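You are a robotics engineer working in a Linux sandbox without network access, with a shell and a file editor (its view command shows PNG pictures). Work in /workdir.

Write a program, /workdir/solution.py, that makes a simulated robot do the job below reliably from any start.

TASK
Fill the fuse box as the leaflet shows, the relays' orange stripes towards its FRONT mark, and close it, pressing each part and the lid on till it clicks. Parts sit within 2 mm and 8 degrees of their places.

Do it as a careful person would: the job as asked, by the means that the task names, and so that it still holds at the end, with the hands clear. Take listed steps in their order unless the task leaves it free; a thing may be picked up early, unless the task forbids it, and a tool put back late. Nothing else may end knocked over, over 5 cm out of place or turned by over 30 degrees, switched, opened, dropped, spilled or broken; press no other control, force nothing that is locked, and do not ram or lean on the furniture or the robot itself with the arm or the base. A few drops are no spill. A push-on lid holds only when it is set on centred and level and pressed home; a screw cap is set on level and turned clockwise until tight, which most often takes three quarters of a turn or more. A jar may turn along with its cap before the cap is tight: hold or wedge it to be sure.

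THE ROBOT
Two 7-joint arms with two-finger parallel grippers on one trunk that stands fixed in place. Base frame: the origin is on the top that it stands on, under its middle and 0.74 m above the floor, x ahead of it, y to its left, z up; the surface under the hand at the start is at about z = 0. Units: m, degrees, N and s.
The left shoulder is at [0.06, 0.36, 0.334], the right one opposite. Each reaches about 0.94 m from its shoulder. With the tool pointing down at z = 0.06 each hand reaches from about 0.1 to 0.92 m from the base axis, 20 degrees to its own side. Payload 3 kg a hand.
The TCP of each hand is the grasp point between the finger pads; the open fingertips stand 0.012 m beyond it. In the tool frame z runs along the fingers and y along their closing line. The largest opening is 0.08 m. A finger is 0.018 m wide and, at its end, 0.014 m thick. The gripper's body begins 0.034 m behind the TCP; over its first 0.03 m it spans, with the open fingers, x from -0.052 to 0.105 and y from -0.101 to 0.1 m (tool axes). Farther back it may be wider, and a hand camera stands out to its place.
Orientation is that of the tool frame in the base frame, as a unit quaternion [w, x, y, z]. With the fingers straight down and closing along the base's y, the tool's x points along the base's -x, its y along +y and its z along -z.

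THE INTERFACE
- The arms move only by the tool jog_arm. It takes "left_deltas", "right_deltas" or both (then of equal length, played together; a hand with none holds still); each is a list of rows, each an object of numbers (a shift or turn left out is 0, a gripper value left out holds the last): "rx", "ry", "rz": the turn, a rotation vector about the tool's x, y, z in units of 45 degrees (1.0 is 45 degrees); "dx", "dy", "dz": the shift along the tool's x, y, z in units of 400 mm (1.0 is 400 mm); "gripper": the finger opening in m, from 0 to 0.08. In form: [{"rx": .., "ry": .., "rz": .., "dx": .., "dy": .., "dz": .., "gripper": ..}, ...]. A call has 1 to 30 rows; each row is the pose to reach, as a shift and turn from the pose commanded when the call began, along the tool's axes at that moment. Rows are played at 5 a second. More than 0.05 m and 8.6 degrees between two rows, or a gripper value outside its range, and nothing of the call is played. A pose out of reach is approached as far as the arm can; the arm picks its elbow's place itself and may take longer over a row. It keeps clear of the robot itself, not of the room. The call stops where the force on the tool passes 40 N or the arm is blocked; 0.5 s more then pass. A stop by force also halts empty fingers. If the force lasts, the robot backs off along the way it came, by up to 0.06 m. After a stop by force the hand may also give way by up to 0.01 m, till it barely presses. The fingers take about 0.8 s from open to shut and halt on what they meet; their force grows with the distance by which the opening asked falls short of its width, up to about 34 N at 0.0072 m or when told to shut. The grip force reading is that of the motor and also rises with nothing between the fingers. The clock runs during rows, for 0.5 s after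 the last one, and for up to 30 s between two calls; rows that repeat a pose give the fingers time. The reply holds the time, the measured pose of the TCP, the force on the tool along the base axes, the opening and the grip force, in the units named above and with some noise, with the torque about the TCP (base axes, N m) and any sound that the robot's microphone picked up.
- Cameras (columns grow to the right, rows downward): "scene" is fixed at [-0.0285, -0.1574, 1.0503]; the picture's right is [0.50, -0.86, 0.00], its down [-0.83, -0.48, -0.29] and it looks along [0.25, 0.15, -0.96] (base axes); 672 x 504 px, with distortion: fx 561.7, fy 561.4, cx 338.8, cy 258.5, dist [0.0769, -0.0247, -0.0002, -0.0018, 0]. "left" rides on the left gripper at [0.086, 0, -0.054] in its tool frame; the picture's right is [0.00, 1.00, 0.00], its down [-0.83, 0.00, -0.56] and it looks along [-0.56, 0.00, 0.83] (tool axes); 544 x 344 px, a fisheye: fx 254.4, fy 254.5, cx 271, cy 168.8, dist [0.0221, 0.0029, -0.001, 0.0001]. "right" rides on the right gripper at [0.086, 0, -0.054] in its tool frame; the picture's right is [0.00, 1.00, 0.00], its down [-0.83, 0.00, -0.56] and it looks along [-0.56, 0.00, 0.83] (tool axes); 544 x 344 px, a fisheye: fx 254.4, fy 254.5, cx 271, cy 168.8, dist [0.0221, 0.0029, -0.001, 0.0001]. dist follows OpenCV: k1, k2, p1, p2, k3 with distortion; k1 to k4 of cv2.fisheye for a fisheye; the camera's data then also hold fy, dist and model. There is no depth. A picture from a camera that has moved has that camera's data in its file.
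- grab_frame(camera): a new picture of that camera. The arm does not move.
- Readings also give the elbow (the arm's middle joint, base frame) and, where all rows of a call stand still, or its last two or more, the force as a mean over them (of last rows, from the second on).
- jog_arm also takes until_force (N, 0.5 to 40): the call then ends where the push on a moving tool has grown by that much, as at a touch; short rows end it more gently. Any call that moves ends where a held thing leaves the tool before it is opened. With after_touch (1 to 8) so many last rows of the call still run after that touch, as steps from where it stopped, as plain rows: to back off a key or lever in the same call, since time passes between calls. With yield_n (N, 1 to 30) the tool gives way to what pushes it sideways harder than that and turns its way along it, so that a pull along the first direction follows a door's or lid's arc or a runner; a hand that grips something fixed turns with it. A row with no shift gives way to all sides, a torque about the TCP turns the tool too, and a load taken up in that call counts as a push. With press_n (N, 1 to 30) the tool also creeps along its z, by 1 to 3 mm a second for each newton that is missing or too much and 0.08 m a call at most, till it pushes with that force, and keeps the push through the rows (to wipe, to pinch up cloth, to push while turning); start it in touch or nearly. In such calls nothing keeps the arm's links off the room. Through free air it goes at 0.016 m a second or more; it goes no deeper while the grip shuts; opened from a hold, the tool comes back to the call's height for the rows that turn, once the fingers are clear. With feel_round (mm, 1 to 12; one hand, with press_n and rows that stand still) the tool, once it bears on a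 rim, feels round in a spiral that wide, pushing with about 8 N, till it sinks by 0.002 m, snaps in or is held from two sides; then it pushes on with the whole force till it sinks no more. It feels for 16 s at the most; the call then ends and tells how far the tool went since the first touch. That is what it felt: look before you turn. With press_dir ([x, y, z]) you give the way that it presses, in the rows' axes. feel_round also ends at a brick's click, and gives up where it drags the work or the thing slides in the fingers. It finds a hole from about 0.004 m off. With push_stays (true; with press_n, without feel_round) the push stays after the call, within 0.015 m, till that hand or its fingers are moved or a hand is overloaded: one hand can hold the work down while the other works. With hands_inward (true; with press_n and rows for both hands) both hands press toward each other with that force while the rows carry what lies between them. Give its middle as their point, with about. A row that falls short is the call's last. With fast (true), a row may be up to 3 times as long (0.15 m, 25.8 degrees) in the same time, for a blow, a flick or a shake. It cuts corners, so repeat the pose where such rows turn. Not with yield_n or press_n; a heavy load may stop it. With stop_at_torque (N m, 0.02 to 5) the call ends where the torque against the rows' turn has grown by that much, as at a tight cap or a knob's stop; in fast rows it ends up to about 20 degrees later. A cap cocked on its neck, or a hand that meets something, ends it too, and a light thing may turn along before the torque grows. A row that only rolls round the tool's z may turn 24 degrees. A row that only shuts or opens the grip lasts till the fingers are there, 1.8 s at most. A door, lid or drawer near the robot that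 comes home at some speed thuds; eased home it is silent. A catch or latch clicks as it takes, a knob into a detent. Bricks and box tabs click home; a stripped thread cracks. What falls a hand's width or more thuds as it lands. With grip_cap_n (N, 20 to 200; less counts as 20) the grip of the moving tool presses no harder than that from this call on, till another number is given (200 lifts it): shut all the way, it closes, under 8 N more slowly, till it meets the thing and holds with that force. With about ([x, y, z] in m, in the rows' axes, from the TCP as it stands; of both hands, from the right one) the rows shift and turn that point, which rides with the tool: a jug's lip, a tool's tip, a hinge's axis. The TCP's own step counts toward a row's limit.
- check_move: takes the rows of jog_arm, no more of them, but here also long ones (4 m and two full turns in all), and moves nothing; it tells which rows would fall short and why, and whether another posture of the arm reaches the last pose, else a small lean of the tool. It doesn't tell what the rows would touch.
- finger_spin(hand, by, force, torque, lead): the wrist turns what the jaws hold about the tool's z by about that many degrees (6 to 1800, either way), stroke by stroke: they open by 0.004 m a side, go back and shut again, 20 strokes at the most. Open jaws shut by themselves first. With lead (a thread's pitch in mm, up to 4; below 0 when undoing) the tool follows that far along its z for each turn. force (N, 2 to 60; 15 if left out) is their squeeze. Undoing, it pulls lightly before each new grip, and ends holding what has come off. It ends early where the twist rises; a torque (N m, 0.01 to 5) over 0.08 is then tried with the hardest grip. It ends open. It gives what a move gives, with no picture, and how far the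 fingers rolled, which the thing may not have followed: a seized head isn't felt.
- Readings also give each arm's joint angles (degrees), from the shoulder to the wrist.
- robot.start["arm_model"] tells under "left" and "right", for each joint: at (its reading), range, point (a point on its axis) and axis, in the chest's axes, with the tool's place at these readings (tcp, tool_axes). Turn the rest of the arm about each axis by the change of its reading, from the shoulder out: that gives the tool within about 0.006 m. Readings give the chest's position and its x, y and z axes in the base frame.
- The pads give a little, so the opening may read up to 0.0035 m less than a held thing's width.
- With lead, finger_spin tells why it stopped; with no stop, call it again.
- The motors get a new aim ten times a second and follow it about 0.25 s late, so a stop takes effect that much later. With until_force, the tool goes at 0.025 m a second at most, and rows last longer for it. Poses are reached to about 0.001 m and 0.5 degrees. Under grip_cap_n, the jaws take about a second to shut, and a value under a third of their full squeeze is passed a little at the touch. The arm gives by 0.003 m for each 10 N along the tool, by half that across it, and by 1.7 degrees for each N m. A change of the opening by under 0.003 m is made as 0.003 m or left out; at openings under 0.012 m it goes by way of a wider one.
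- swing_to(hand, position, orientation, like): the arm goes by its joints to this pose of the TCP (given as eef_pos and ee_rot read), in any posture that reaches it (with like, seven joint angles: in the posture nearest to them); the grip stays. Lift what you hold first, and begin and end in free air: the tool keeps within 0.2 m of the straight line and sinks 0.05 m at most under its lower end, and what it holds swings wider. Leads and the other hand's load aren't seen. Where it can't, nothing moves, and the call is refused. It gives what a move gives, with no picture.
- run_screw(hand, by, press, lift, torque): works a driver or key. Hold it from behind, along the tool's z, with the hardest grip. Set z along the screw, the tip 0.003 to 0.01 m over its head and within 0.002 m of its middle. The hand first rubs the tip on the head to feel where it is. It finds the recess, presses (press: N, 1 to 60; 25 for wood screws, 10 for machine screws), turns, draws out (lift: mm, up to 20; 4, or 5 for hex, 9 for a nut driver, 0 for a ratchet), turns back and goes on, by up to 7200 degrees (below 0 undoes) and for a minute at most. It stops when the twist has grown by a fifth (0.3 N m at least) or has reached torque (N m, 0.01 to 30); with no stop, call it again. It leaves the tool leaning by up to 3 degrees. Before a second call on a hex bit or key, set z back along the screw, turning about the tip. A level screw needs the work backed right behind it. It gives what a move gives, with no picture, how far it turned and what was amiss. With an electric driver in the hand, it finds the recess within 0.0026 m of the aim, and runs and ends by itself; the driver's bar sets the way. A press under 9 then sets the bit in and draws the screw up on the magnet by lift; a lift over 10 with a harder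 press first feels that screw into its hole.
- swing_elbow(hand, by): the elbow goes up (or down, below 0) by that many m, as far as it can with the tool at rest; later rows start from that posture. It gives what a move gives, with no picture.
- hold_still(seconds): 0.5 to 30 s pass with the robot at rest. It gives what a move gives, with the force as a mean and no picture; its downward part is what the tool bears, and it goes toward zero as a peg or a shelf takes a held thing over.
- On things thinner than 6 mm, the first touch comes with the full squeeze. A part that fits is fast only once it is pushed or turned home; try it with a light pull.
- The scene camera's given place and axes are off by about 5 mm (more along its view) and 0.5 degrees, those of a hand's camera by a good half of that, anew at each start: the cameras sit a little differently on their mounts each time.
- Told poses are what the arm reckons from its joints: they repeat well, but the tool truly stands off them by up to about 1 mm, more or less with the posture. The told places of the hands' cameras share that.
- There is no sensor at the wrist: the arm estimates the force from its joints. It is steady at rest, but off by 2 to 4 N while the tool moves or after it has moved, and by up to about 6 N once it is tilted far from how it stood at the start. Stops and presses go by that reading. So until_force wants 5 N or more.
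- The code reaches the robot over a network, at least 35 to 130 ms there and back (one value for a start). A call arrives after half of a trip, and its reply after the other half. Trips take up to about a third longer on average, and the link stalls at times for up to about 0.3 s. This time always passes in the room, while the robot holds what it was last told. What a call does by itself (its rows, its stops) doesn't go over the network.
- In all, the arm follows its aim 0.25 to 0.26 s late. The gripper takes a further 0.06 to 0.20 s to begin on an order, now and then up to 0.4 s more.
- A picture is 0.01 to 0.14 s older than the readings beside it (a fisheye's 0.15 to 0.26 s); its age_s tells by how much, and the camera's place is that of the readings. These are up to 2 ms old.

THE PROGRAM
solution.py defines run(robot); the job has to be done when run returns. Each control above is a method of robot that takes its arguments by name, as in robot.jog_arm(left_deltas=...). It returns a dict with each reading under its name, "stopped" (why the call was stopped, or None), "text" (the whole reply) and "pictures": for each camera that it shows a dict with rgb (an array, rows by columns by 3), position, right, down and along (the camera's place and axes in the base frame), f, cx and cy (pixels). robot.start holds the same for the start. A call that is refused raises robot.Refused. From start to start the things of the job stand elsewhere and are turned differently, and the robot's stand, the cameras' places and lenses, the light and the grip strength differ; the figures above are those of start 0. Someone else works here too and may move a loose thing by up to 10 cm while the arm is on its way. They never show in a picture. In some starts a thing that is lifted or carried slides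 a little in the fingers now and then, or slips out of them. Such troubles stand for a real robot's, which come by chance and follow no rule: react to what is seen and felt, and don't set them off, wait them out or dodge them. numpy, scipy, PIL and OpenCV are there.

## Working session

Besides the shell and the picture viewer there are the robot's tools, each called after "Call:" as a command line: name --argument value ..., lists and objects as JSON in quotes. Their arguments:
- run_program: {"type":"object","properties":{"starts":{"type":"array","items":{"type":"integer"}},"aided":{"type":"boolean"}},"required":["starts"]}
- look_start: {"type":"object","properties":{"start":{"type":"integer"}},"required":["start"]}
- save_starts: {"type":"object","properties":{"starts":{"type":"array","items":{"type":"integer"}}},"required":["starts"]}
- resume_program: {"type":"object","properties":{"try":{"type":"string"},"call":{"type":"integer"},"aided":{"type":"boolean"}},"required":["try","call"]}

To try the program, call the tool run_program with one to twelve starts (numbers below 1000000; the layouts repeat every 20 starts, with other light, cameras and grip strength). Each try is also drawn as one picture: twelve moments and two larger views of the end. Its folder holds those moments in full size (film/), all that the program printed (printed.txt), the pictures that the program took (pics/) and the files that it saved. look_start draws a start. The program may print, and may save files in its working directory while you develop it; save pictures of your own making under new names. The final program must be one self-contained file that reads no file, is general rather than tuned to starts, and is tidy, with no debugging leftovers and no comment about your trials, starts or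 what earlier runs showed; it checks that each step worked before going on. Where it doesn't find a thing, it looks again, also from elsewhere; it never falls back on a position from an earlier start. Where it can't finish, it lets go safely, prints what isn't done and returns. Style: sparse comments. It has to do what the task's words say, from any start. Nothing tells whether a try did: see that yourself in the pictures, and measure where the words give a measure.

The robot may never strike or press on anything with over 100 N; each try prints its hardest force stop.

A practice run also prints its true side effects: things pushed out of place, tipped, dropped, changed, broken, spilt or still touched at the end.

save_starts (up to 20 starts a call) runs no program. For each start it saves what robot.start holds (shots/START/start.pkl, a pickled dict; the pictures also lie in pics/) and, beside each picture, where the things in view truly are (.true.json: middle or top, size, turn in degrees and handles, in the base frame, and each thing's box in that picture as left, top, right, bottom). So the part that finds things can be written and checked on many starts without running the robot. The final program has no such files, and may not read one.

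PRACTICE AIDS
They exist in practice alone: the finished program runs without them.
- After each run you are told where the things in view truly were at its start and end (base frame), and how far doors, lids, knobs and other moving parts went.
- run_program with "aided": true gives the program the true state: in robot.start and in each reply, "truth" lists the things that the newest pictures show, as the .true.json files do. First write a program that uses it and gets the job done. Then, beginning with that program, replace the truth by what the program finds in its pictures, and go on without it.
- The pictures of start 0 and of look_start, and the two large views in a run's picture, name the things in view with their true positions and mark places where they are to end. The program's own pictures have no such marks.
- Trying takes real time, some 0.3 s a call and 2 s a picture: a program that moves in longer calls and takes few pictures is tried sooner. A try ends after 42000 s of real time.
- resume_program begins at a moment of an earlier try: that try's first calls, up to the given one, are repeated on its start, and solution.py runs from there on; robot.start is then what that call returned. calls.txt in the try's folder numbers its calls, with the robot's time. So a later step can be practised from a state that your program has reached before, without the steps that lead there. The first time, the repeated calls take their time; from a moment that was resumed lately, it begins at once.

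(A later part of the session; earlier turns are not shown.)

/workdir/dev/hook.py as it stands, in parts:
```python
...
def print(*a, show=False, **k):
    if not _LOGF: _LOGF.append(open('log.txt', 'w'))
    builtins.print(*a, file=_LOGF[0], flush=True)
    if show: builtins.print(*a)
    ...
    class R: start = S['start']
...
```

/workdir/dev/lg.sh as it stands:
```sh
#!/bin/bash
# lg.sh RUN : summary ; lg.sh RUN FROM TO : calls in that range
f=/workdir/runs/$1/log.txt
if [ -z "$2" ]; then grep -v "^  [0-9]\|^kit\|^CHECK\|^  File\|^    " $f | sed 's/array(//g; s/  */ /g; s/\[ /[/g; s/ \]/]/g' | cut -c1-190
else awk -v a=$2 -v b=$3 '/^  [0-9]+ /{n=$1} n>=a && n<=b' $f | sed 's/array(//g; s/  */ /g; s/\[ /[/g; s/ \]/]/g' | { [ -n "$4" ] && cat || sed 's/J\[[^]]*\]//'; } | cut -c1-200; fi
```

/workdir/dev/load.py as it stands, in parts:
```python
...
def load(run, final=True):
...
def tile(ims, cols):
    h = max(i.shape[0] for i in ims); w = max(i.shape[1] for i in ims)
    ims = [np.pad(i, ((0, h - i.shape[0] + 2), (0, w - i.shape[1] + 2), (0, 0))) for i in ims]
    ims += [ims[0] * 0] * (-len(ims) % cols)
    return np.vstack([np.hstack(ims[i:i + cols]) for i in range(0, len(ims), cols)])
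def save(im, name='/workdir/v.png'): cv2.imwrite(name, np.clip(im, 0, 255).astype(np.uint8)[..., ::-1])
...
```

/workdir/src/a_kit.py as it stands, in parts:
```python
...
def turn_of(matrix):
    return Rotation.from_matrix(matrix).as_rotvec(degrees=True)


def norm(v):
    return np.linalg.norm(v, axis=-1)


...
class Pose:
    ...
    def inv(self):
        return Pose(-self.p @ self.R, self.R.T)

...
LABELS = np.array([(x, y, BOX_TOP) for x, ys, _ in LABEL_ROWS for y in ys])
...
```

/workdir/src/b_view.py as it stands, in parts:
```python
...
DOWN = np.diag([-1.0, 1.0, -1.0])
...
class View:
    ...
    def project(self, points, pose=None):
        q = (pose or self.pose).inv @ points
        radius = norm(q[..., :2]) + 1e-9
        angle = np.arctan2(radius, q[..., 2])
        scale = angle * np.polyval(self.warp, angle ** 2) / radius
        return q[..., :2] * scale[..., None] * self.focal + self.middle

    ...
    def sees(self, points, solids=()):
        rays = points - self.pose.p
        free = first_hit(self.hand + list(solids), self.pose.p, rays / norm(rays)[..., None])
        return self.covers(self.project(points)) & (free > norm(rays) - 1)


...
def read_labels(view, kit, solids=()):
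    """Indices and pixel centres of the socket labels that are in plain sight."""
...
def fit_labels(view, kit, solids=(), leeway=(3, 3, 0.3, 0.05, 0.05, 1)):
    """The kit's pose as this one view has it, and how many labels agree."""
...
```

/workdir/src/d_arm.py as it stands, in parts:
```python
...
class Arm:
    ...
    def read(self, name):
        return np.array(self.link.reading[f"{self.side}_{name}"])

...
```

Call:
run_program --starts '[205,202,209]' --aided true

```text
start 205: the program ran to its end; ended at 1031 s after 689 calls; force stops 1, the hardest at 40 N; side effects: fb blade8 is still touched; picture: runs/023_start205/film.png
truly, at the start (base frame, m): black cube relay middle [0.297, 0.225, 0.031], turned -90.0 degrees; grey cube relay middle [0.367, 0.225, 0.031], turned -90.0 degrees; black cube relay middle [0.227, 0.225, 0.031], turned -90.0 degrees; blue micro relay middle [0.367, 0.158, 0.031], turned -90.0 degrees; white micro relay middle [0.227, 0.158, 0.031], turned -90.0 degrees; blue micro relay middle [0.297, 0.158, 0.031], turned -90.0 degrees; green cartridge fuse middle [0.432, -0.192, 0.023], turned -90.0 degrees; pink cartridge fuse middle [0.382, -0.17, 0.023], turned -90.0 degrees; yellow cartridge fuse middle [0.432, -0.238, 0.023], turned -90.0 degrees; blue cartridge fuse middle [0.382, -0.26, 0.023], turned -90.0 degrees; red cartridge fuse middle [0.382, -0.215, 0.023], turned -90.0 degrees; red blade fuse middle [0.302, -0.198, 0.023], turned -90.0 degrees; blue blade fuse middle [0.227, -0.234, 0.023], turned -90.0 degrees; orange blade fuse middle [0.302, -0.27, 0.023], turned -90.0 degrees; yellow blade fuse middle [0.227, -0.162, 0.023], turned -90.0 degrees; red blade fuse middle [0.227,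 -0.27, 0.023], turned -90.0 degrees
truly, at the end (base frame, m): black cube relay middle [0.296, -0.008, 0.052], turned -88.0 degrees; grey cube relay middle [0.295, 0.036, 0.054], turned -88.0 degrees; black cube relay middle [0.294, 0.079, 0.056], turned -88.0 degrees; blue micro relay middle [0.299, -0.1, 0.047], turned -89.0 degrees; white micro relay middle [0.298, -0.072, 0.049], turned -88.0 degrees; blue micro relay middle [0.297, -0.044, 0.05], turned -88.0 degrees; green cartridge fuse middle [0.253, 0.078, 0.065], turned -89.0 degrees; pink cartridge fuse middle [0.255, 0.035, 0.063], turned -89.0 degrees; yellow cartridge fuse middle [0.256, -0.008, 0.061], turned -89.0 degrees; blue cartridge fuse middle [0.257, -0.051, 0.059], turned -88.0 degrees; red cartridge fuse middle [0.258, -0.094, 0.057], turned -89.0 degrees; red blade fuse middle [0.215, 0.085, 0.065], turned -88.0 degrees; blue blade fuse middle [0.227, -0.234, 0.023], turned -90.0 degrees; orange blade fuse middle [0.302, -0.27, 0.023], turned -90.0 degrees; yellow blade fuse middle [0.227, -0.162, 0.023], turned -90.0 degrees; red blade fuse middle [0.227, -0.27, 0.023], turned -90.0 degrees
SETBACK the box is not where it was
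SETBACK the blue blade fuse did not click home
SETBACK the box is not where it was
SETBACK no free way for the right hand
SETBACK the right hand was stopped on its way
SETBACK no free way for the right hand
Stopped: the blue blade fuse could not be fitted (no free way for the right hand). Not fitted: blue blade fuse, orange blade fuse, yellow blade fuse, red blade fuse, green blade fuse, brown blade fuse, blue blade fuse, black lid
real 1764 cpu 71 views 111

start 202: the program ran to its end; ended at 11 s after 8 calls; force stops 0; side effects: none; picture: runs/023_start202/film.png
truly, at the start (base frame, m): black cube relay middle [0.247, 0.275, 0.031], turned -90.0 degrees; grey cube relay middle [0.317, 0.275, 0.031], turned -90.0 degrees; black cube relay middle [0.177, 0.275, 0.031], turned -90.0 degrees; blue micro relay middle [0.317, 0.208, 0.031], turned -90.0 degrees; white micro relay middle [0.177, 0.208, 0.031], turned -90.0 degrees; blue micro relay middle [0.247, 0.208, 0.031], turned -90.0 degrees; green cartridge fuse middle [0.382, -0.142, 0.023], turned -90.0 degrees; pink cartridge fuse middle [0.313, -0.109, 0.018], turned -3.0 degrees; yellow cartridge fuse middle [0.382, -0.188, 0.023], turned -90.0 degrees; blue cartridge fuse middle [0.332, -0.21, 0.023], turned -90.0 degrees; red cartridge fuse middle [0.332, -0.165, 0.023], turned -90.0 degrees; red blade fuse middle [0.271, -0.132, 0.015], turned 136.0 degrees; blue blade fuse middle [0.177, -0.184, 0.023], turned -90.0 degrees; orange blade fuse middle [0.252, -0.22, 0.023], turned -90.0 degrees; yellow blade fuse middle [0.177, -0.112, 0.023], turned -90.0 degrees; red blade fuse middle [0.177, -0.22, 0.023], turned -90.0 degrees
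truly, at the end (base frame, m): black cube relay middle [0.247, 0.275, 0.031], turned -90.0 degrees; grey cube relay middle [0.317, 0.275, 0.031], turned -90.0 degrees; black cube relay middle [0.177, 0.275, 0.031], turned -90.0 degrees; blue micro relay middle [0.317, 0.208, 0.031], turned -90.0 degrees; white micro relay middle [0.177, 0.208, 0.031], turned -90.0 degrees; blue micro relay middle [0.247, 0.208, 0.031], turned -90.0 degrees; green cartridge fuse middle [0.382, -0.142, 0.023], turned -90.0 degrees; pink cartridge fuse middle [0.313, -0.109, 0.018], turned -3.0 degrees; yellow cartridge fuse middle [0.382, -0.188, 0.023], turned -90.0 degrees; blue cartridge fuse middle [0.332, -0.21, 0.023], turned -90.0 degrees; red cartridge fuse middle [0.332, -0.165, 0.023], turned -90.0 degrees; red blade fuse middle [0.271, -0.132, 0.015], turned 136.0 degrees; blue blade fuse middle [0.177, -0.184, 0.023], turned -90.0 degrees; orange blade fuse middle [0.252, -0.22, 0.023], turned -90.0 degrees; yellow blade fuse middle [0.177, -0.112, 0.023], turned -90.0 degrees; red blade fuse middle [0.177, -0.22, 0.023], turned -90.0 degrees
Stopped: the right hand was stopped on its way. Not fitted: black cube relay, grey cube relay, black cube relay, blue micro relay, white micro relay, blue micro relay, green cartridge fuse, pink cartridge fuse, yellow cartridge fuse, blue cartridge fuse, red cartridge fuse, red blade fuse, blue blade fuse, orange blade fuse, yellow blade fuse, red blade fuse, green blade fuse, brown blade fuse, blue blade fuse, black lid
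real 9 cpu 0 views 0

start 209: the program ran to its end; ended at 1138 s after 635 calls; force stops 0; side effects: none; picture: runs/023_start209/film.png
truly, at the start (base frame, m): black cube relay middle [0.297, 0.225, 0.031], turned -90.0 degrees; grey cube relay middle [0.367, 0.225, 0.031], turned -90.0 degrees; black cube relay middle [0.227, 0.225, 0.031], turned -90.0 degrees; blue micro relay middle [0.367, 0.158, 0.031], turned -90.0 degrees; white micro relay middle [0.227, 0.158, 0.031], turned -90.0 degrees; blue micro relay middle [0.297, 0.158, 0.031], turned -90.0 degrees; green cartridge fuse middle [0.432, -0.192, 0.023], turned -90.0 degrees; pink cartridge fuse middle [0.382, -0.17, 0.023], turned -90.0 degrees; yellow cartridge fuse middle [0.432, -0.238, 0.023], turned -90.0 degrees; blue cartridge fuse middle [0.382, -0.26, 0.023], turned -90.0 degrees; red cartridge fuse middle [0.382, -0.215, 0.023], turned -90.0 degrees; red blade fuse middle [0.302, -0.198, 0.023], turned -90.0 degrees; blue blade fuse middle [0.227, -0.234, 0.023], turned -90.0 degrees; orange blade fuse middle [0.332, -0.294, 0.009], turned -93.0 degrees; yellow blade fuse middle [0.227, -0.162, 0.023], turned -90.0 degrees; red blade fuse middle [0.227, -0.27, 0.023], turned -90.0 degrees
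truly, at the end (base frame, m): black cube relay middle [0.297, 0.076, 0.045], turned -90.0 degrees; grey cube relay middle [0.297, 0.036, 0.056], turned -90.0 degrees; black cube relay middle [0.227, 0.225, 0.031], turned -90.0 degrees; blue micro relay middle [0.367, 0.158, 0.031], turned -90.0 degrees; white micro relay middle [0.227, 0.158, 0.031], turned -90.0 degrees; blue micro relay middle [0.297, 0.158, 0.031], turned -90.0 degrees; green cartridge fuse middle [0.432, -0.192, 0.023], turned -90.0 degrees; pink cartridge fuse middle [0.382, -0.17, 0.023], turned -90.0 degrees; yellow cartridge fuse middle [0.432, -0.238, 0.023], turned -90.0 degrees; blue cartridge fuse middle [0.382, -0.26, 0.023], turned -90.0 degrees; red cartridge fuse middle [0.382, -0.215, 0.023], turned -90.0 degrees; red blade fuse middle [0.302, -0.198, 0.023], turned -90.0 degrees; blue blade fuse middle [0.227, -0.234, 0.023], turned -90.0 degrees; orange blade fuse middle [0.332, -0.294, 0.009], turned -93.0 degrees; yellow blade fuse middle [0.227, -0.162, 0.023], turned -90.0 degrees; red blade fuse middle [0.227, -0.27, 0.023], turned -90.0 degrees
SETBACK a part slipped out of the fingers
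SETBACK the grey cube relay did not click home
SETBACK the grey cube relay is nowhere to be seen
SETBACK no way to take the grey cube relay
SETBACK the grey cube relay is nowhere to be seen
SETBACK no way to take the grey cube relay
SETBACK the grey cube relay is nowhere to be seen
Stopped: the grey cube relay could not be fitted (the grey cube relay is nowhere to be seen). Not fitted: grey cube relay, black cube relay, blue micro relay, white micro relay, blue micro relay, green cartridge fuse, pink cartridge fuse, yellow cartridge fuse, blue cartridge fuse, red cartridge fuse, red blade fuse, blue blade fuse, orange blade fuse, yellow blade fuse, red blade fuse, green blade fuse, brown blade fuse, blue blade fuse, black lid
real 1553 cpu 430 views 140
```

```bash
cd /workdir; for r in 023_start205 023_start209; do echo == $r; dev/lg.sh $r | grep -v "^PLAN\|^held\|^measure\|^stripe" | cut -c1-170; done; echo; sed 's/  */ /g' runs/023_start202/log.txt | cut -c1-260 | head -12
```

```text
== 023_start205
 check left hand would fall short: row 11, 12, 13, 14, 15 (row 11: the arm would meet the other arm; short by 0.0 m and 107.0 degrees; an
 check left hand would fall short: row 11, 12, 13, 14, 15 (row 11: the arm would meet the other arm; short by 0.0 m and 108.0 degrees; an
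 check right hand would fall short: row 11, 12, 13, 14, 15 (row 11: joint 7 at its end (1 is at the shoulder); short by 0.0 m and 119.0 d
 check right hand would fall short: row 11, 12, 13, 14, 15 (row 11: joint 7 at its end (1 is at the shoulder); short by 0.0 m and 119.0 d
insert black cube relay right labels 8 14 [0.66 -0.39 0.28] [-0.01 0.01 -0.03] seen [0.32 0.14 -0.84] [-0.05 -0.41 -0.17] q0.65
RESULT black cube relay right a5.8 b0.3 w0.3 f1.5 t-0.6* e-0.6* HOME
insert grey cube relay right labels 2 13 [0.27 -0.61 0.44] [-0. -0. 0.03] seen [-0.12 -0.18 -0.6] [-0.03 -1.4 0.41] q-0.34
RESULT grey cube relay right a4.6 b1.5 w1.5 f3.3 t-0.4* e-0.4* HOME
insert black cube relay right labels 2 14 [0.21 -1.26 1.13] [-0.01 -0.01 -0.09] seen [-0.15 -0.35 -0.7] [-0.36 -1.86 0.86] q0.86
RESULT black cube relay right a4.5 b1.1 w1.1 f2.9 t-0.9* e-0.9* HOME
insert blue micro relay right labels 4 15 [-0.23 -0.76 0.24] [-0.03 0. -0.05] seen [0.73 -0.17 -0.12] [-0.73 2.02 0.44] q0.83
RESULT blue micro relay right a6.5 b3.1 w3.1 f3.6 t-0.3* e-0.3* HOME
insert white micro relay right labels 2 14 [-0.59 -1.13 1.] [0.01 0.03 0.63] seen [-0.15 -0.3 0.6] [0.08 -2.37 0.32] q0.76
RESULT white micro relay right a6.0 b1.6 w1.6 f1.8 t-1.3* e-1.3* HOME
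insert blue micro relay left labels 5 10 [0.57 0.14 -0.1] [0.02 0. -0.58] seen [0.22 0.38 -0.23] [0.13 1.16 0.13] q0.82
RESULT blue micro relay left a8.8 b5.0 w5.0 f4.0 t-0.3* e-0.3* HOME
insert green cartridge fuse right labels 2 9 [-1.23 -0.23 0.49] [-0.01 0.01 -0.91] seen [0.44 0.11 0.51] [-0.09 0.96 -0.11] q0.46
RESULT green cartridge fuse right a3.9 b-2.9* w-2.9* f-0.5* t-0.6* e-0.6* HOME
insert pink cartridge fuse left labels 4 10 [0.26 0.05 -0.19] [0. 0.01 -0.56] seen [-0.19 -0.05 -0.05] [0.08 0.71 0.02] q0.62
RESULT pink cartridge fuse left a6.8 b0.4* w0.4* f0.1* t-0.0* e-0.0* HOME
insert yellow cartridge fuse left labels 3 12 [0.42 -0.04 -0.29] [-0. 0. -0.6] seen [-0.17 0.14 -0.14] [0.83 -0.3 -0.39] q0.61
RESULT yellow cartridge fuse left a5.5 b-0.4* w-0.4* f-0.0* t-0.1* e-0.1* HOME
insert blue cartridge fuse left labels 3 12 [0.71 0.54 -0.11] [-0. 0.01 -0.35] seen [-0.1 0.25 -0.36] [-0.27 0.99 0.27] q0.72
RESULT blue cartridge fuse left a5.5 b-0.7* w-0.7* f-0.1* t-0.3* e-0.3* HOME
insert red cartridge fuse left labels 3 11 [1.38 1.05 -0.12] [0.02 0. -0.63] seen [-0.32 0.12 -0.25] [0.52 0.26 -0.12] q0.69
RESULT red cartridge fuse left a6.1 b-0.6* w-0.6* f-0.0* t-0.2* e-0.2* HOME
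insert red blade fuse left labels 1 15 [-1.68 1.08 -0.] [-0. -0. -0.41] seen [-0.42 -0.07 -0.5] [-0.18 0.1 -0.27] q0.61
RESULT red blade fuse left a4.0 b3.2 w0.0 f2.7 t2.0 t0.1* e0.1* HOME
insert blue blade fuse left labels 0 17 [0. 0. 0.] [0. 0. 0.] seen [-0.13 0.21 -0.12] [-0.34 0.66 0.23] q0.57
SETBACK the box is not where it was
box 19 [0.44 0.33 -0.03]
 check right hand would fall short: row 15 (row 15: joint 2, 7 at its end (1 is at the shoulder); short by 0.01 m and 71.0 degrees; anoth
 check right hand would fall short: row 15 (row 15: joint 2, 7 at its end (1 is at the shoulder); short by 0.01 m and 71.0 degrees; anoth
find blue blade fuse 4 [2140] ([216.59, 247.74, 14.5]), [0.87, 0.49, 0.]), [-0.49, 0.87, -0.]))
insert blue blade fuse right labels 1 16 [-2.17 0.46 0.02] [0. 0. -0.] seen [0.09 -0.08 0.1] [-0.16 0.92 -0.12] q0.64
RESULT blue blade fuse right a7.2 b7.0 w6.8 f7.2 t5.7 t5.7 t5.8 e5.4 FAILED
SETBACK the blue blade fuse did not click home
 check right hand would fall short: row 15 (row 15: joint 2, 7 at its end (1 is at the shoulder); short by 0.002 m and 40.0 degrees; anot
 check right hand would fall short: row 15 (row 15: joint 2, 7 at its end (1 is at the shoulder); short by 0.002 m and 40.0 degrees; anot
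box 19 [0.57 0.47 0.14]
 check right hand would fall short: row 15 (row 15: joint 2, 7 at its end (1 is at the shoulder); short by 0.009 m and 71.0 degrees; anot
 check right hand would fall short: row 15 (row 15: joint 2, 7 at its end (1 is at the shoulder); short by 0.009 m and 71.0 degrees; anot
insert blue blade fuse right labels 0 16 [0. 0. 0.] [0. 0. 0.] seen [-0.19 0.01 -0.31] [-0.05 -0.59 0.2] q0.69
SETBACK the box is not where it was
 check right hand would fall short: row 14, 15 (row 14: joint 7 at its end (1 is at the shoulder); short by 0.003 m and 45.0 degrees; ano
 check right hand would fall short: row 14, 15 (row 14: joint 7 at its end (1 is at the shoulder); short by 0.003 m and 45.0 degrees; ano
box 16 [-3.53 3.82 9.55]
 check right hand would fall short: row 15 (row 15: joint 2, 7 at its end (1 is at the shoulder); short by 0.011 m and 71.0 degrees; anot
 check right hand would fall short: row 15 (row 15: joint 2, 7 at its end (1 is at the shoulder); short by 0.01 m and 71.0 degrees; anoth
find blue blade fuse 4 [2238] ([202.82, 208.02, 14.5]), [-0.52, -0.86, -0.]), [-0.86, 0.52, 0.]))
 REFUSED swing_to was refused: it found no way there; nothing moved
 REFUSED swing_to was refused: it found no way there; nothing moved
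 REFUSED swing_to was refused: it found no way there; nothing moved
SETBACK no free way for the right hand
SETBACK the right hand was stopped on its way
SETBACK no free way for the right hand
Stopped: the blue blade fuse could not be fitted (no free way for the right hand). Not fitted: blue blade fuse, orange blade fuse, yellow blade fuse, red blade fuse, gree
real 1764 cpu 71 views 111
== 023_start209
 check left hand would fall short: row 11, 12, 13, 14, 15 (row 11: the arm would meet the other arm; short by 0.0 m and 107.0 degrees; an
 check left hand would fall short: row 11, 12, 13, 14, 15 (row 11: the arm would meet the other arm; short by 0.0 m and 108.0 degrees; an
 check left hand would fall short: row 15 (row 15: joint 2, 7 at its end (1 is at the shoulder); short by 0.01 m and 71.0 degrees; anothe
 check left hand would fall short: row 15 (row 15: joint 2, 7 at its end (1 is at the shoulder); short by 0.01 m and 71.0 degrees; anothe
 check right hand would fall short: row 11, 12, 13, 14, 15 (row 11: joint 7 at its end (1 is at the shoulder); short by 0.001 m and 119.0
 check right hand would fall short: row 11, 12, 13, 14, 15 (row 11: joint 7 at its end (1 is at the shoulder); short by 0.001 m and 119.0
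find orange blade fuse 12 [714] ([76.65, -283.97, 0.]), [-0., 0., -1.]), [1. , -0.06, 0.]))
insert black cube relay right labels 8 11 [-0.33 -0.34 0.04] [0.01 -0.01 0.04] seen [-0.07 0.04 0.14] [0.05 -0.26 0.12] q-0.25
RESULT black cube relay right a12.1 b7.3 w7.3 f3.5 t-0.4* e-0.4* HOME
 REFUSED a part slipped out of the fingers
SETBACK a part slipped out of the fingers
box 19 [0.15 -0.43 -0.09]
find grey cube relay 4 [4305] ([65.5 , 139.09, 26.]), [0.85, 0.52, -0.]), [-0.52, 0.85, -0.]))
 check left hand would fall short: row 15 (row 15: joint 5, 7 at its end (1 is at the shoulder); short by 0.003 m and 58.0 degrees; anoth
 check left hand would fall short: row 15 (row 15: joint 5, 7 at its end (1 is at the shoulder); short by 0.002 m and 55.0 degrees; anoth
insert grey cube relay left labels 5 13 [0.11 -0.5 -0.12] [0.03 -0.01 0.08] seen [-0.41 -0.06 -0.65] [0.48 -0.84 -0.34] q-0.08
RESULT grey cube relay left a13.3 b7.5 w7.5 f11.5 t11.4 t11.4 t11.4 e11.4 FAILED
SETBACK the grey cube relay did not click home
box 19 [0.5 -0.43 -0.02]
 check left hand would fall short: row 15 (row 15: joint 2, 7 at its end (1 is at the shoulder); short by 0.008 m and 71.0 degrees; anoth
 check left hand would fall short: row 15 (row 15: joint 2, 7 at its end (1 is at the shoulder); short by 0.007 m and 71.0 degrees; anoth
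find grey cube relay 4 [] None
find grey cube relay 0 [] None
find grey cube relay 4 [] None
find grey cube relay 0 [] None
SETBACK the grey cube relay is nowhere to be seen
box 19 [0.47 -0.47 0.15]
 check left hand would fall short: row 15 (row 15: joint 2, 7 at its end (1 is at the shoulder); short by 0.007 m and 71.0 degrees; anoth
 check left hand would fall short: row 15 (row 15: joint 2, 7 at its end (1 is at the shoulder); short by 0.007 m and 71.0 degrees; anoth
find grey cube relay 0 [] None
find grey cube relay 4 [546] ([-8.77, -92.1 , 24.27]), [-0.02, 1. , 0.02]), [1. , 0.02, -0.05]))
SETBACK no way to take the grey cube relay
box 19 [0.3 -0.61 -0.02]
 check left hand would fall short: row 11, 12, 13, 14, 15 (row 11: the arm would meet the robot's body; short by 0.0 m and 78.0 degrees; 
 check left hand would fall short: row 11, 12, 13, 14, 15 (row 11: the arm would meet the robot's body; short by 0.0 m and 78.0 degrees; 
find grey cube relay 4 [] None
 check left hand would fall short: row 15 (row 15: joint 2, 7 at its end (1 is at the shoulder); short by 0.007 m and 71.0 degrees; anoth
 check left hand would fall short: row 15 (row 15: joint 2, 7 at its end (1 is at the shoulder); short by 0.007 m and 71.0 degrees; anoth
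find grey cube relay 0 [] None
find grey cube relay 4 [] None
find grey cube relay 0 [] None
SETBACK the grey cube relay is nowhere to be seen
box 19 [0.2 -0.59 0.26]
 check left hand would fall short: row 15 (row 15: joint 2, 7 at its end (1 is at the shoulder); short by 0.007 m and 71.0 degrees; anoth
 check left hand would fall short: row 15 (row 15: joint 2, 7 at its end (1 is at the shoulder); short by 0.007 m and 71.0 degrees; anoth
find grey cube relay 0 [] None
find grey cube relay 4 [563] ([-8.92, -91.8 , 24.34]), [-0.02, 1. , 0.02]), [1. , 0.02, -0.03]))
SETBACK no way to take the grey cube relay
box 19 [0.26 -0.46 0.02]
 check left hand would fall short: row 11, 12, 13, 14, 15 (row 11: the arm would meet the robot's body; short by 0.0 m and 78.0 degrees; 
 check left hand would fall short: row 11, 12, 13, 14, 15 (row 11: the arm would meet the robot's body; short by 0.0 m and 78.0 degrees; 
find grey cube relay 4 [] None
 check left hand would fall short: row 15 (row 15: joint 2, 7 at its end (1 is at the shoulder); short by 0.007 m and 71.0 degrees; anoth
 check left hand would fall short: row 15 (row 15: joint 2, 7 at its end (1 is at the shoulder); short by 0.007 m and 71.0 degrees; anoth
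find grey cube relay 0 [] None
find grey cube relay 4 [] None
find grey cube relay 0 [] None
SETBACK the grey cube relay is nowhere to be seen
Stopped: the grey cube relay could not be fitted (the grey cube relay is nowhere to be seen). Not fitted: grey cube relay, black cube relay, blue micro relay, white micro
 check left hand would fall short: row 15 (row 15: joint 2, 7 at its end (1 is at the shoulder); short by 0.01 m and 71.0 degrees; anothe
 check left hand would fall short: row 15 (row 15: joint 2, 7 at its end (1 is at the shoulder); short by 0.01 m and 71.0 degrees; anothe
real 1553 cpu 430 views 140

 1 2s r jog6 p[ 463.5 -146. 399.7] r[0.1 0. 0. ] F[ 0 0 -2] w80.0 J[ 64 -22 -32 128 -12 71 38] 
 2 4s r jog12 p[ 451.5 -220.6 441.2] r[0. 0. 0.] F[ 1 1 -1] w80.0 J[ 60 -32 -33 128 -17 80 35] stopped in row 6 (right hand): the arm was blocked (forearm on something outside); the commanded pose is now t 
Stopped: the right hand was stopped on its way. Not fitted: black cube relay, grey cube relay, black cube relay, blue micro relay, white micro relay, blue micro relay, green cartridge fuse, pink cartridge fuse, yellow cartridge fuse, blue cartridge fuse, red c
 3 5s r jog5 p[ 451.8 -220.1 470.9] r[0.1 0. 0. ] F[0 1 0] w80.0 J[ 60 -32 -31 124 -16 84 34] 
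 4 7s l jog5 p[523.7 285.3 320. ] r[ 0. 0.1 -0.1] F[-2 1 -2] w80.0 J[ 4 -12 5 134 1 58 8] 
 6 10s l jog11 p[429.5 359.4 520.7] r[0. 0.1 0. ] F[-1 -1 0] w80.0 J[ 1 -33 -1 123 0 90 0] 
 8 11s r jog9 p[ 450. -228.5 473.3] r[-0.3 0.1 0.3] F[ 0 1 -1] w80.0 J[ 60 -32 -31 124 -16 85 34] stopped in row 3 (right hand): the arm was blocked (forearm on something outside); the commanded pose is now t 
real 9 cpu 0 views 0
```

```bash
cd /workdir && grep -n "^insert\|view [0-9]*$" runs/023_start205/log.txt | grep -B1 insert | grep view | awk '{printf "%s ",$NF}'; echo; grep -n "^insert\|view [0-9]*$" runs/023_start209/log.txt | grep -B1 insert | grep view | awk '{printf "%s ",$NF}'; cat > /tmp/a.py <<'E'
exec(open('/workdir/dev/load.py').read())
def ins(run):
    L=open('/workdir/runs/%s/log.txt'%run).read().split('\n')
    return [int(L[i-1].split()[-1]) if 'view' in L[i-1] else int([l for l in L[:i] if ' view ' in l][-1].split()[-1]) for i,l in enumerate(L) if l.startswith('insert')]
if __name__=='__main__':
    L,vs=load('023_start205'); I=ins('023_start205')
    L2,vs2=load('023_start209'); I2=ins('023_start209')
    save(tile([vs[I[1]].rgb,vs[I[6]].rgb,vs[I[12]].rgb,vs[I[13]].rgb,vs2[I2[0]].rgb,vs2[I2[1]].rgb],2))
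E
python /tmp/a.py
```

```text
24 28 32 36 40 44 48 52 56 60 64 68 72 87 96 
24 42 
```

View /workdir/v.png

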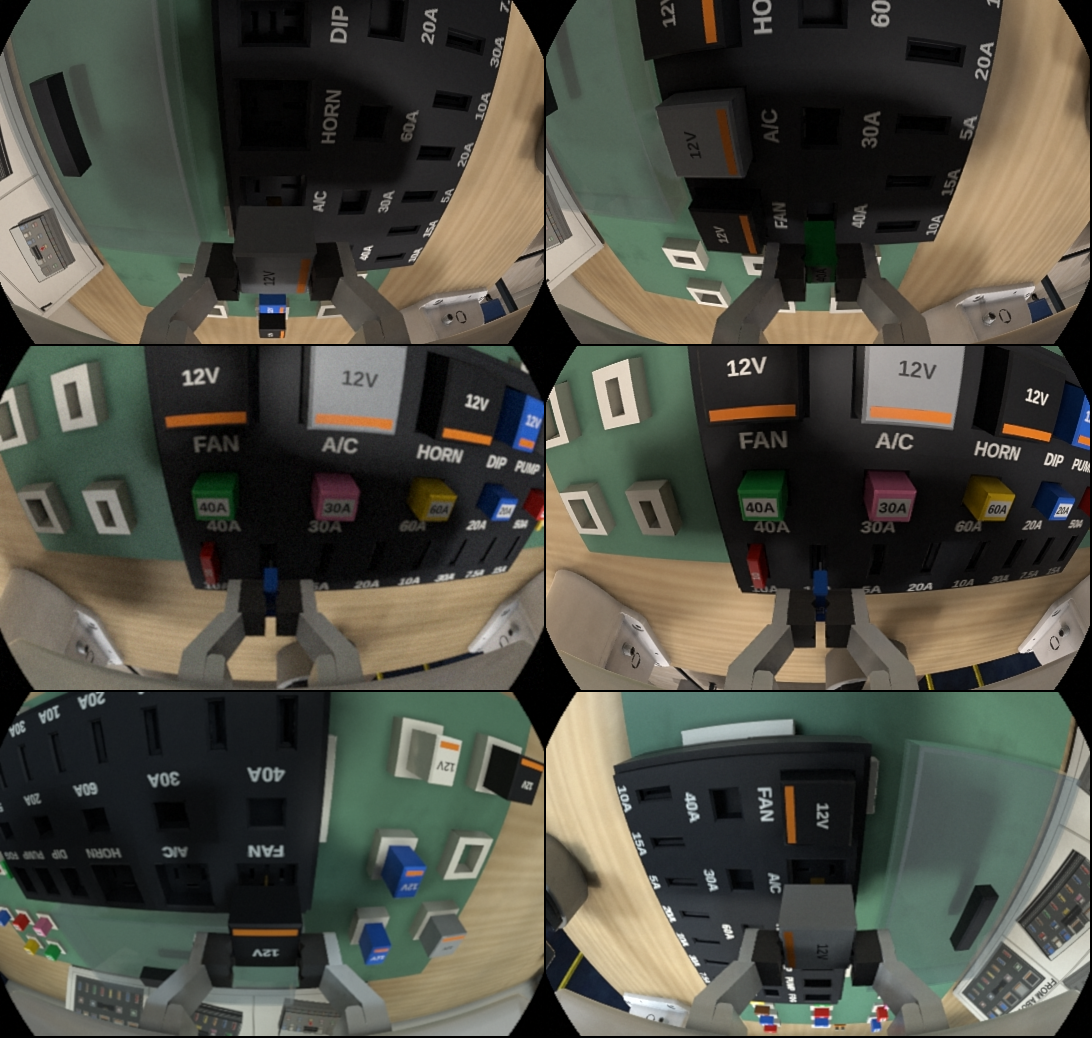

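```bash
cd /workdir && grep "^kit" runs/023_start205/log.txt runs/023_start209/log.txt | sed 's/array(//g; s/  */ /g'; cat > /tmp/b.py <<'E'
exec(open('/tmp/a.py').read().split("if __name__")[0])
L,vs=load('023_start205'); I=ins('023_start205'); kit=Pose(*L['kit'])
for i in I[:2]+I[6:7]+I[11:14]:
    v=vs[i]
    idx,px=read_labels(v,kit)
    k,c=fit_labels(v,kit); k2,c2=fit_labels(v,kit,leeway=(3,3,3,1,1,1))
    idx2,px2=read_labels(v,k)
    print(i,v.side,'vis',v.sees(kit@LABELS).sum(),'read',len(idx),'c',c,(k.p-kit.p),'free',c2,k2.p-kit.p,turn_of(k2.R@kit.R.T), 'res',norm(v.project(k@LABELS[idx2])-px2).round(1),idx2)
E
python /tmp/b.py
```

```text
runs/023_start205/log.txt:kit [255.92 -10.1 0. ] [0. 0. 0.14] [([0. , 0. , 0.6]), [ 82.35, -0.87, -48.61]), [-0.28, -0.13, -0.04])), ([0.49, 0.28, 0.7 ]), [ 84.02, 0.97, -54.7 ]), [-0.22, -0.2 , -0.03]))]
runs/023_start209/log.txt:kit [255.55 -10.06 0. ] [ 0. 0. -0.16] [([0. , 0. , 0.7]), [ 85.94, 2.51, -53.39]), [-0.02, 0. , 0.24])), ([-0.1 , 0.18, 0.3 ]), [ 83.18, 0.43, -52.93]), [ 0.11, -0.16, -0.06]))]
24 right vis 16 read 10 c 8 [ 0.25 -0.73  0.04] free 8 [-0.65 -1.18 -0.28] [-0.16  0.57  0.24] res [0.3 0.2 0.2 0.2 0.2 7.3 0.1 0.1 0.2 5.2] [ 1  2  3  4  5  6  8  9 10 18]
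28 right vis 13 read 4 c 3 [ 0.23 -0.6   0.38] free 2 [ 0.59 -2.43  2.19] [-1.19  0.12  0.34] res [0.1 0.2 0.4 2.4] [1 2 7 8]
48 right vis 9 read 5 c 2 [-1.23 -0.23  0.49] free 4 [ 0.37  1.78 -2.35] [ 1.92 -1.02 -0.32] res [1.6 0.1 0.2 2.3] [0 1 6 7]
68 left vis 16 read 3 c 2 [ 2.75 -2.45 -0.63] free 2 [ 15.51 -23.86  -7.05] [-19.43 -19.28   1.02] res [3.3 7.6 0.5 0.  3.7] [ 0  2  6  9 18]
72 left vis 18 read 5 c 4 [0.77 1.3  0.85] free 4 [0.18 0.32 0.1 ] [ 0.28  0.33 -0.61] res [0.2 1.1 0.1 0.4 0.5] [ 0  2  3  9 10]
87 right vis 17 read 5 c 1 [1.34 2.64 2.28] free 1 [4.02 6.63 5.05] [ 1.79 -1.59 -0.55] res [2.1 1.1 1.  1.2 1. ] [ 0  2  3  9 14]
```

```bash
cd /workdir && cat > /tmp/b.py <<'E'
exec(open('/tmp/a.py').read().split("if __name__")[0])
def held_truth(v):
    c=[t for t in v.truth or [] if 'centre' in t and norm(np.array(t['centre'])*1000-v.tool.p)<35 and 'box' not in t['name']]
    return min(c,key=lambda t:norm(np.array(t['centre'])*1000-v.tool.p)) if c else None
if __name__=='__main__':
  for run in ('023_start205','023_start209'):
    L,vs=load(run); I=ins(run)
    for i in I:
        out=''
        for v in (vs[i-1],vs[i]):
            t=held_truth(v)
            out+=' | %s'%(t and (t['name'][:12],(v.tool.inv@(np.array(t['centre'])*1000)).round(1).tolist(),t.get('yaw'),t.get('tilt')),)
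        print(i,v.side[0],out,v.tool.p.round(1),turn_of(v.tool.R@DOWN.T).round(1))
  print(vs[42].truth[0])
E
python /tmp/b.py | sed 's/  */ /g'; dev/lg.sh 023_start209 120 150
```

```text
24 r | ('black cube r', [-0.1, -0.3, 19.6], -90.0, 0) | ('black cube r', [-0.1, -0.4, 19.1], -90.0, 0) [297.1 75.6 95.1] [ 0. 0.2 -179.7]
28 r | ('grey cube re', [-0.7, 0.3, 19.2], -90.0, 0) | ('grey cube re', [-0.5, 0.1, 18.4], -90.0, 0) [297.1 31.6 93.4] [-0.2 0.1 90.2]
32 r | ('black cube r', [-0.9, 0.4, 18.4], -90.0, 0) | ('black cube r', [-0.4, 0.1, 18.7], -89.0, 0) [297.1 -12.4 92.7] [-0.1 -0.1 90.4]
36 r | ('blue micro r', [0.2, 0.4, 21.2], -91.0, 0) | ('blue micro r', [0.3, -0.2, 20.5], -90.0, 0) [296.6 -46.6 96.5] [-0.6 -0.2 90. ]
40 r | ('white micro ', [0.2, 0.5, 20.5], -90.0, 0) | ('white micro ', [-0.2, 0.5, 20.1], -90.0, 0) [297.4 -75.1 94.1] [-0.5 0. 90.1]
44 l | ('blue micro r', [-0.7, -0.1, 22.6], -90.0, 0) | ('blue micro r', [-1.2, 0.1, 21.7], -90.0, 0) [ 297.9 -102.8 95.7] [ 0.1 0. -89.7]
48 r | ('green cartri', [-0.2, -0.2, 13.4], -89.0, 3) | ('green cartri', [-0.8, 0.5, 13.7], -90.0, 2) [256.5 76.3 82.7] [-0.2 0.2 90.1]
52 l | ('pink cartrid', [-1.0, 0.1, 16.7], -91.0, 0) | ('pink cartrid', [-0.8, -0.4, 16.6], -90.0, 1) [256.5 33.9 83.6] [ -0.3 0. -90. ]
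56 l | ('yellow cartr', [-0.9, 0.1, 16.2], -90.0, 0) | ('yellow cartr', [-0.9, -0.6, 16.5], -90.0, 0) [256.6 -9. 83.5] [ -0.3 -0.2 -89.6]
60 l | ('blue cartrid', [-0.2, -0.3, 14.6], -91.0, 0) | ('blue cartrid', [-0.6, -0.5, 14.3], -90.0, 0) [256.5 -52.3 81.3] [ -0.3 -0.3 -90.1]
64 l | ('red cartridg', [0.4, -0.8, 15.7], -90.0, 0) | ('red cartridg', [0.6, -0.3, 15.4], -90.0, 0) [256.3 -97.7 83.4] [ 0.3 0.2 -90. ]
68 l | ('red blade fu', [0.5, -0.4, 13.9], -90.0, 2) | ('red blade fu', [0.8, 0.2, 13.9], -90.0, 1) [220.3 84.2 81.9] [ 0.6 0.1 179.9]
72 l | None | None [219.5 57.3 80.6] [ -0.2 -0.1 -179.9]
87 r | ('blue blade f', [-0.2, -0.2, 17.1], -122.0, 58) | None [218. 57.4 81.9] [ -0.2 0.1 -180. ]
96 r | ('red blade fu', [-1.4, -27.0, 19.1], -90.0, 1) | None [217.4 57.1 84.2] [ -0.1 -0.2 -179.6]
24 r | ('black cube r', [0.9, 0.2, 22.0], -90.0, 0) | ('black cube r', [-0.1, 0.4, 25.3], -90.0, 2) [297.9 75.6 96.3] [-0. 0.1 -0.1]
42 l | ('grey cube re', [1.0, -0.4, 22.3], 133.0, 75) | ('grey cube re', [1.5, -0.0, 23.4], -90.0, 0) [297. 32.5 100.4] [ 0.1 0. -90.1]
{'name': 'black cube relay', 'centre': [0.297, 0.076, 0.045], 'size': [0.028, 0.028, 0.036], 'yaw': -90.0, 'tilt': 0, 'foot_top_z': [0.028, 0.063]}
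 120 211s r jog6 p[297. 75.6 74.9] r[0.2 0. -0.2] F[-3 -5 28] w0.0  ['heard: snap']
RESULT black cube relay right a12.1 b7.3 w7.3 f3.5 t-0.4* e-0.4* HOME
 121 212s r jog2 p[297. 75.5 90.1] r[0.1 0.2 -0.1] F[-1 0 -2] w0.0  
 122 213s r jog2 p[297.1 75.8 93.9] r[0.1 0.2 -0.2] F[0 0 0] w0.0  
CHECK 3 advance grey cube relay call 122
PLAN grey cube relay fit right 0.9
 124 218s r jog17 p[368.4 280.2 97.3] r[-0.3 0.1 89.8] F[-2 -1 2] w36.0  
 125 view 25
 126 220s r jog6 p[368.5 224.9 97.9] r[-0.3 0.1 89.8] F[0 -1 0] w36.0  
 127 221s r jog2 p[367.5 224.8 84.7] r[-0.3 0.1 89.8] F[-1 0 -1] w36.0  
 128 view 26
measure grey cube relay q0.72 rough [-1.2 0.9 -1.7] [-0.7 -0.1 -1.] fine [-1.4 0.9 -1.9] [-0.1 1. 0.2]
stripe [0.68 -0.25 -0.35 -0.36]
 129 223s r jog2 p[366.6 226. 66.6] r[-0.3 0.1 89.8] F[0 0 0] w36.0  
 130 226s r jog11 p[366.7 225.5 50.8] r[-0.3 0.1 89.8] F[1 0 1] w36.0  
 131 227s r jog2 p[366.8 225.6 51.1] r[-0.4 0.1 90.3] F[0 0 0] w27.0  
 132 view 27
held [0.12 0. 4.71] [-0. -0.32 0.]
 133 229s r jog4 p[366.4 225.3 67.9] r[-0.3 0.1 90.3] F[-1 0 -1] w27.0  
CHECK 4 insert call 133
 134 231s r jog6 p[366.3 225.3 116.2] r[-0.3 0.1 90.3] F[-1 -1 0] w27.0  
 REFUSED a part slipped out of the fingers
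SETBACK a part slipped out of the fingers
 137 234s r jog5 p[322.4 103.3 146.9] r[-0.3 -0.1 90.2] F[1 0 0] w0.0  
 139 239s r jog22 p[430.4 -360. 519.5] r[-0.1 0. 0.1] F[-1 0 0] w0.0  
 141 244s l jog20 p[275.4 -11.1 180.2] r[0.1 -0.2 0.] F[0 -1 0] w79.7  
 142 view 28
box 19 [0.15 -0.43 -0.09]
 144 250s l jog17 p[323.1 102.7 119.7] r[-0.1 -0. -90.] F[0 0 0] w79.7  
 145 view 29
 147 255s l jog18 p[430.1 360.3 519.4] r[-0.1 0.1 0.1] F[-1 -1 0] w79.7  
 149 260s r jog22 p[322.8 103.7 119.1] r[-0.1 0. 0.2] F[0 -1 1] w80.1  
 150 view 30
```

```bash
cd /workdir && grep -c feel_round dev/*.py runs/*/solution.py | grep -v ":0"; dev/lg.sh 023_start205 660 689 J | cut -c1-230; tail -3 runs/023_start205/calls.txt | cut -c1-300
```

```text
runs/009_start0/solution.py:1
 660 view 108
 661 999s r jog6 p[465.8 -28.7 381.7] r[52.2 -59.8 144.3] F[2 3 -1] w12.9 J[44 -1 -23 120 56 82 -161] 
 662 view 109
measure blue blade fuse q0.43 rough [0. 0.9 0.7] [-1.3 -0.6 0.5] fine [-0.1 0.7 0.7] [-2. 0.4 -0.2]
 663 1001s r jog2 p[458.7 -16.8 373.1] r[52.2 -59.8 144.3] F[2 2 0] w12.9 J[45 -1 -22 122 57 80 -161] 
 664 1004s r jog11 p[452.5 -5.2 364.3] r[52.2 -59.8 144.3] F[2 2 -1] w12.9 J[46 0 -21 122 58 79 -161] 
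 665 1005s r jog2 p[452.1 -4.6 364.4] r[52.3 -59.8 144.2] F[2 2 -1] w3.8 J[46 0 -21 122 58 79 -161] 
 666 1006s l jog2 p[445.6 19.3 357.2] r[-60.8 -3.7 -66.7] F[0 1 -1] w24.8 J[34 -1 -10 125 57 79 -73] 
 667 view 110
 668 1008s l jog3 p[452.4 29.7 364.7] r[-60.8 -3.7 -66.7] F[0 0 1] w24.8 J[33 -2 -11 124 56 81 -73] 
 669 1010s l jog8 p[503.2 107.8 424.5] r[-60.8 -3.7 -66.7] F[1 -1 -1] w24.8 J[26 0 -16 113 51 95 -72] 
 671 1014s l jog17 p[429.1 360.3 519.4] r[-0.1 0. -0.3] F[0 1 0] w24.8 J[7 -33 -5 123 -3 90 2] 
CHECK 36 insert call 671
 REFUSED swing_to was refused: it found no way there; nothing moved
 REFUSED swing_to was refused: it found no way there; nothing moved
 REFUSED swing_to was refused: it found no way there; nothing moved
SETBACK no free way for the right hand
 678 1016s r jog5 p[465.4 -26.1 380.7] r[52.2 -59.8 144.3] F[0 3 -1] w3.8 J[44 -1 -22 120 56 82 -161] 
 682 1019s r swi0 p[454.4 210.3 287.5] r[97.7 -43.5 105.1] F[3 2 1] w3.8 J[31 40 8 88 79 91 -131] stopped (right hand): the arm was blocked (hand on something outside); the commanded pose is now the m
 683 1020s r jog8 p[459.5 212.8 286.3] r[96.9 -45. 105.9] F[3 2 1] w3.8 J[31 41 8 87 79 90 -132] stopped in row 3 (right hand): the arm was blocked (hand on something outside); the commanded pose is n
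SETBACK the right hand was stopped on its way
 684 1022s r jog5 p[479.7 191.4 288.4] r[96.9 -44.8 106.] F[2 2 0] w3.8 J[29 41 8 86 78 93 -132] 
SETBACK no free way for the right hand
Stopped: the blue blade fuse could not be fitted (no free way for the right hand). Not fitted: blue blade fuse, orange blade fuse, yellow blade fuse, red blade fuse, green blade fuse, brown blade fuse
 685 1023s r jog5 p[483.6 186.9 288.1] r[96.9 -44.8 105.8] F[2 3 0] w3.8 J[29 41 8 86 77 93 -131] stopped in row 3 (right hand): the arm was blocked (hand on something outside); the commanded pose is 
 687 1030s r jog26 p[430.6 -360.2 519.8] r[0. -0.1 0.] F[-1 2 -1] w3.8 J[-11 -33 8 123 4 90 -4] 
 689 1031s l jog2 p[429.5 359.5 519.3] r[-0.1 0. 0.1] F[0 1 0] w24.8 J[7 -33 -5 123 -3 90 3] 
real 1764 cpu 71 views 111
684 1030.1 s jog_arm
685 1030.2 s check_move
686 1031.1 s jog_arm
```

```bash
cd /workdir && dev/lg.sh 023_start205 575 600 J | cut -c1-170;  grep -n "box 16" -B8 runs/023_start205/log.txt | sed 's/  */ /g' | cut -c1-170
```

```text
 575 861s r jog2 p[222.2 58.2 67.6] r[9.9 1.1 178.9] F[1 0 0] w3.8 J[58 16 10 144 7 22 -119] 
 576 view 95
held [-0.04 0. 7.09] [0. 0.07 0.]
 577 863s r jog5 p[222.3 58.1 86.1] r[9.9 0.9 178.9] F[0 1 -6] w3.8 J[57 13 10 145 8 25 -119] 
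CHECK 32 insert call 577
 578 864s r jog2 p[221.6 58.2 102.] r[9.5 0.9 178.8] F[1 0 -8] w4.2 J[57 11 11 145 8 27 -118] 
 580 865s r jog2 p[218.8 58.1 103.6] r[0.2 -0.2 179.9] F[-1 1 -1] w3.8 J[61 10 8 148 -3 23 -109] 
 581 866s r jog2 p[217.8 57.2 101.] r[0.4 0. 180.] F[0 0 0] w3.8 J[61 10 8 148 -3 23 -108] 
 582 867s r jog2 p[217.3 57. 83.7] r[-0.2 -0.2 -179.7] F[-3 -2 12] w3.8 J[61 13 7 147 -5 20 -108] 
 583 868s r jog2 p[217.4 57.1 83.6] r[-0.2 -0.2 -179.7] F[-3 -2 12] w3.8 J[61 13 7 147 -5 20 -108] 
 584 view 96
insert blue blade fuse right labels 0 16 [0. 0. 0.] [0. 0. 0.] seen [-0.19 0.01 -0.31] [-0.05 -0.59 0.2] q0.69
SETBACK the box is not where it was
 585 870s r jog5 p[217.3 56.5 109.3] r[-0.4 -0.2 -179.7] F[0 0 -1] w3.8 J[60 8 9 148 -3 24 -109] 
 586 872s r jog2 p[217.9 57.9 113.8] r[-0.4 -0.2 -179.7] F[0 0 -1] w3.8 J[60 8 9 148 -3 25 -109] 
 check right hand would fall short: row 14, 15 (row 14: joint 7 at its end (1 is at the shoulder); short by 0.003 m and 45.0 degrees; ano
 check right hand would fall short: row 14, 15 (row 14: joint 7 at its end (1 is at the shoulder); short by 0.003 m and 45.0 degrees; ano
 590 874s r jog3 p[217.7 57.3 151.5] r[-0.4 -0.2 -179.7] F[0 0 -1] w3.8 J[59 2 10 148 0 31 -111] 
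 591 879s r swi0 p[455.7 225.4 151.6] r[0.3 0. -29.5] F[-1 0 0] w3.8 J[57 39 -1 89 1 52 85] 
 592 881s r jog6 p[455.4 225.2 101.] r[0.3 0. -29.5] F[0 2 -1] w3.8 J[57 44 -1 89 1 47 85] 
 593 883s r jog6 p[455.3 225.3 49.3] r[0.3 0. -29.5] F[0 0 0] w3.8 J[56 49 -1 87 1 43 85] 
 594 885s r jog10 p[455.1 225.5 37.2] r[0.3 0. -29.5] F[-1 1 2] w3.8 J[56 51 -1 87 1 42 85] 
 595 888s r jog7 p[454.9 225.5 55.] r[-0.1 -0.3 -29.5] F[0 1 -1] w12.9 J[57 49 -1 87 1 44 85] 
 596 888s r jog2 p[454.6 225.8 88.3] r[0. -0.1 -29.5] F[0 2 -2] w12.9 J[57 45 -1 88 1 47 85] 
 598 892s r jog13 p[275.9 -9.7 179.1] r[0.1 0.2 0.1] F[0 2 -1] w80.1 J[54 -8 5 154 2 34 57] 
 599 view 97
box 16 [-3.53 3.82 9.55]
636- 591 879s r swi0 p[455.7 225.4 151.6] r[ 0.3 0. -29.5] F[-1 0 0] w3.8 J[57 39 -1 89 1 52 85] 
637- 592 881s r jog6 p[455.4 225.2 101. ] r[ 0.3 0. -29.5] F[ 0 2 -1] w3.8 J[57 44 -1 89 1 47 85] 
638- 593 883s r jog6 p[455.3 225.3 49.3] r[ 0.3 0. -29.5] F[0 0 0] w3.8 J[56 49 -1 87 1 43 85] 
639- 594 885s r jog10 p[455.1 225.5 37.2] r[ 0.3 0. -29.5] F[-1 1 2] w3.8 J[56 51 -1 87 1 42 85] 
640- 595 888s r jog7 p[454.9 225.5 55. ] r[ -0.1 -0.3 -29.5] F[ 0 1 -1] w12.9 J[57 49 -1 87 1 44 85] 
641- 596 888s r jog2 p[454.6 225.8 88.3] r[ 0. -0.1 -29.5] F[ 0 2 -2] w12.9 J[57 45 -1 88 1 47 85] 
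642- 598 892s r jog13 p[275.9 -9.7 179.1] r[0.1 0.2 0.1] F[ 0 2 -1] w80.1 J[ 54 -8 5 154 2 34 57] 
643- 599 view 97
644:box 16 [-3.53 3.82 9.55]
```

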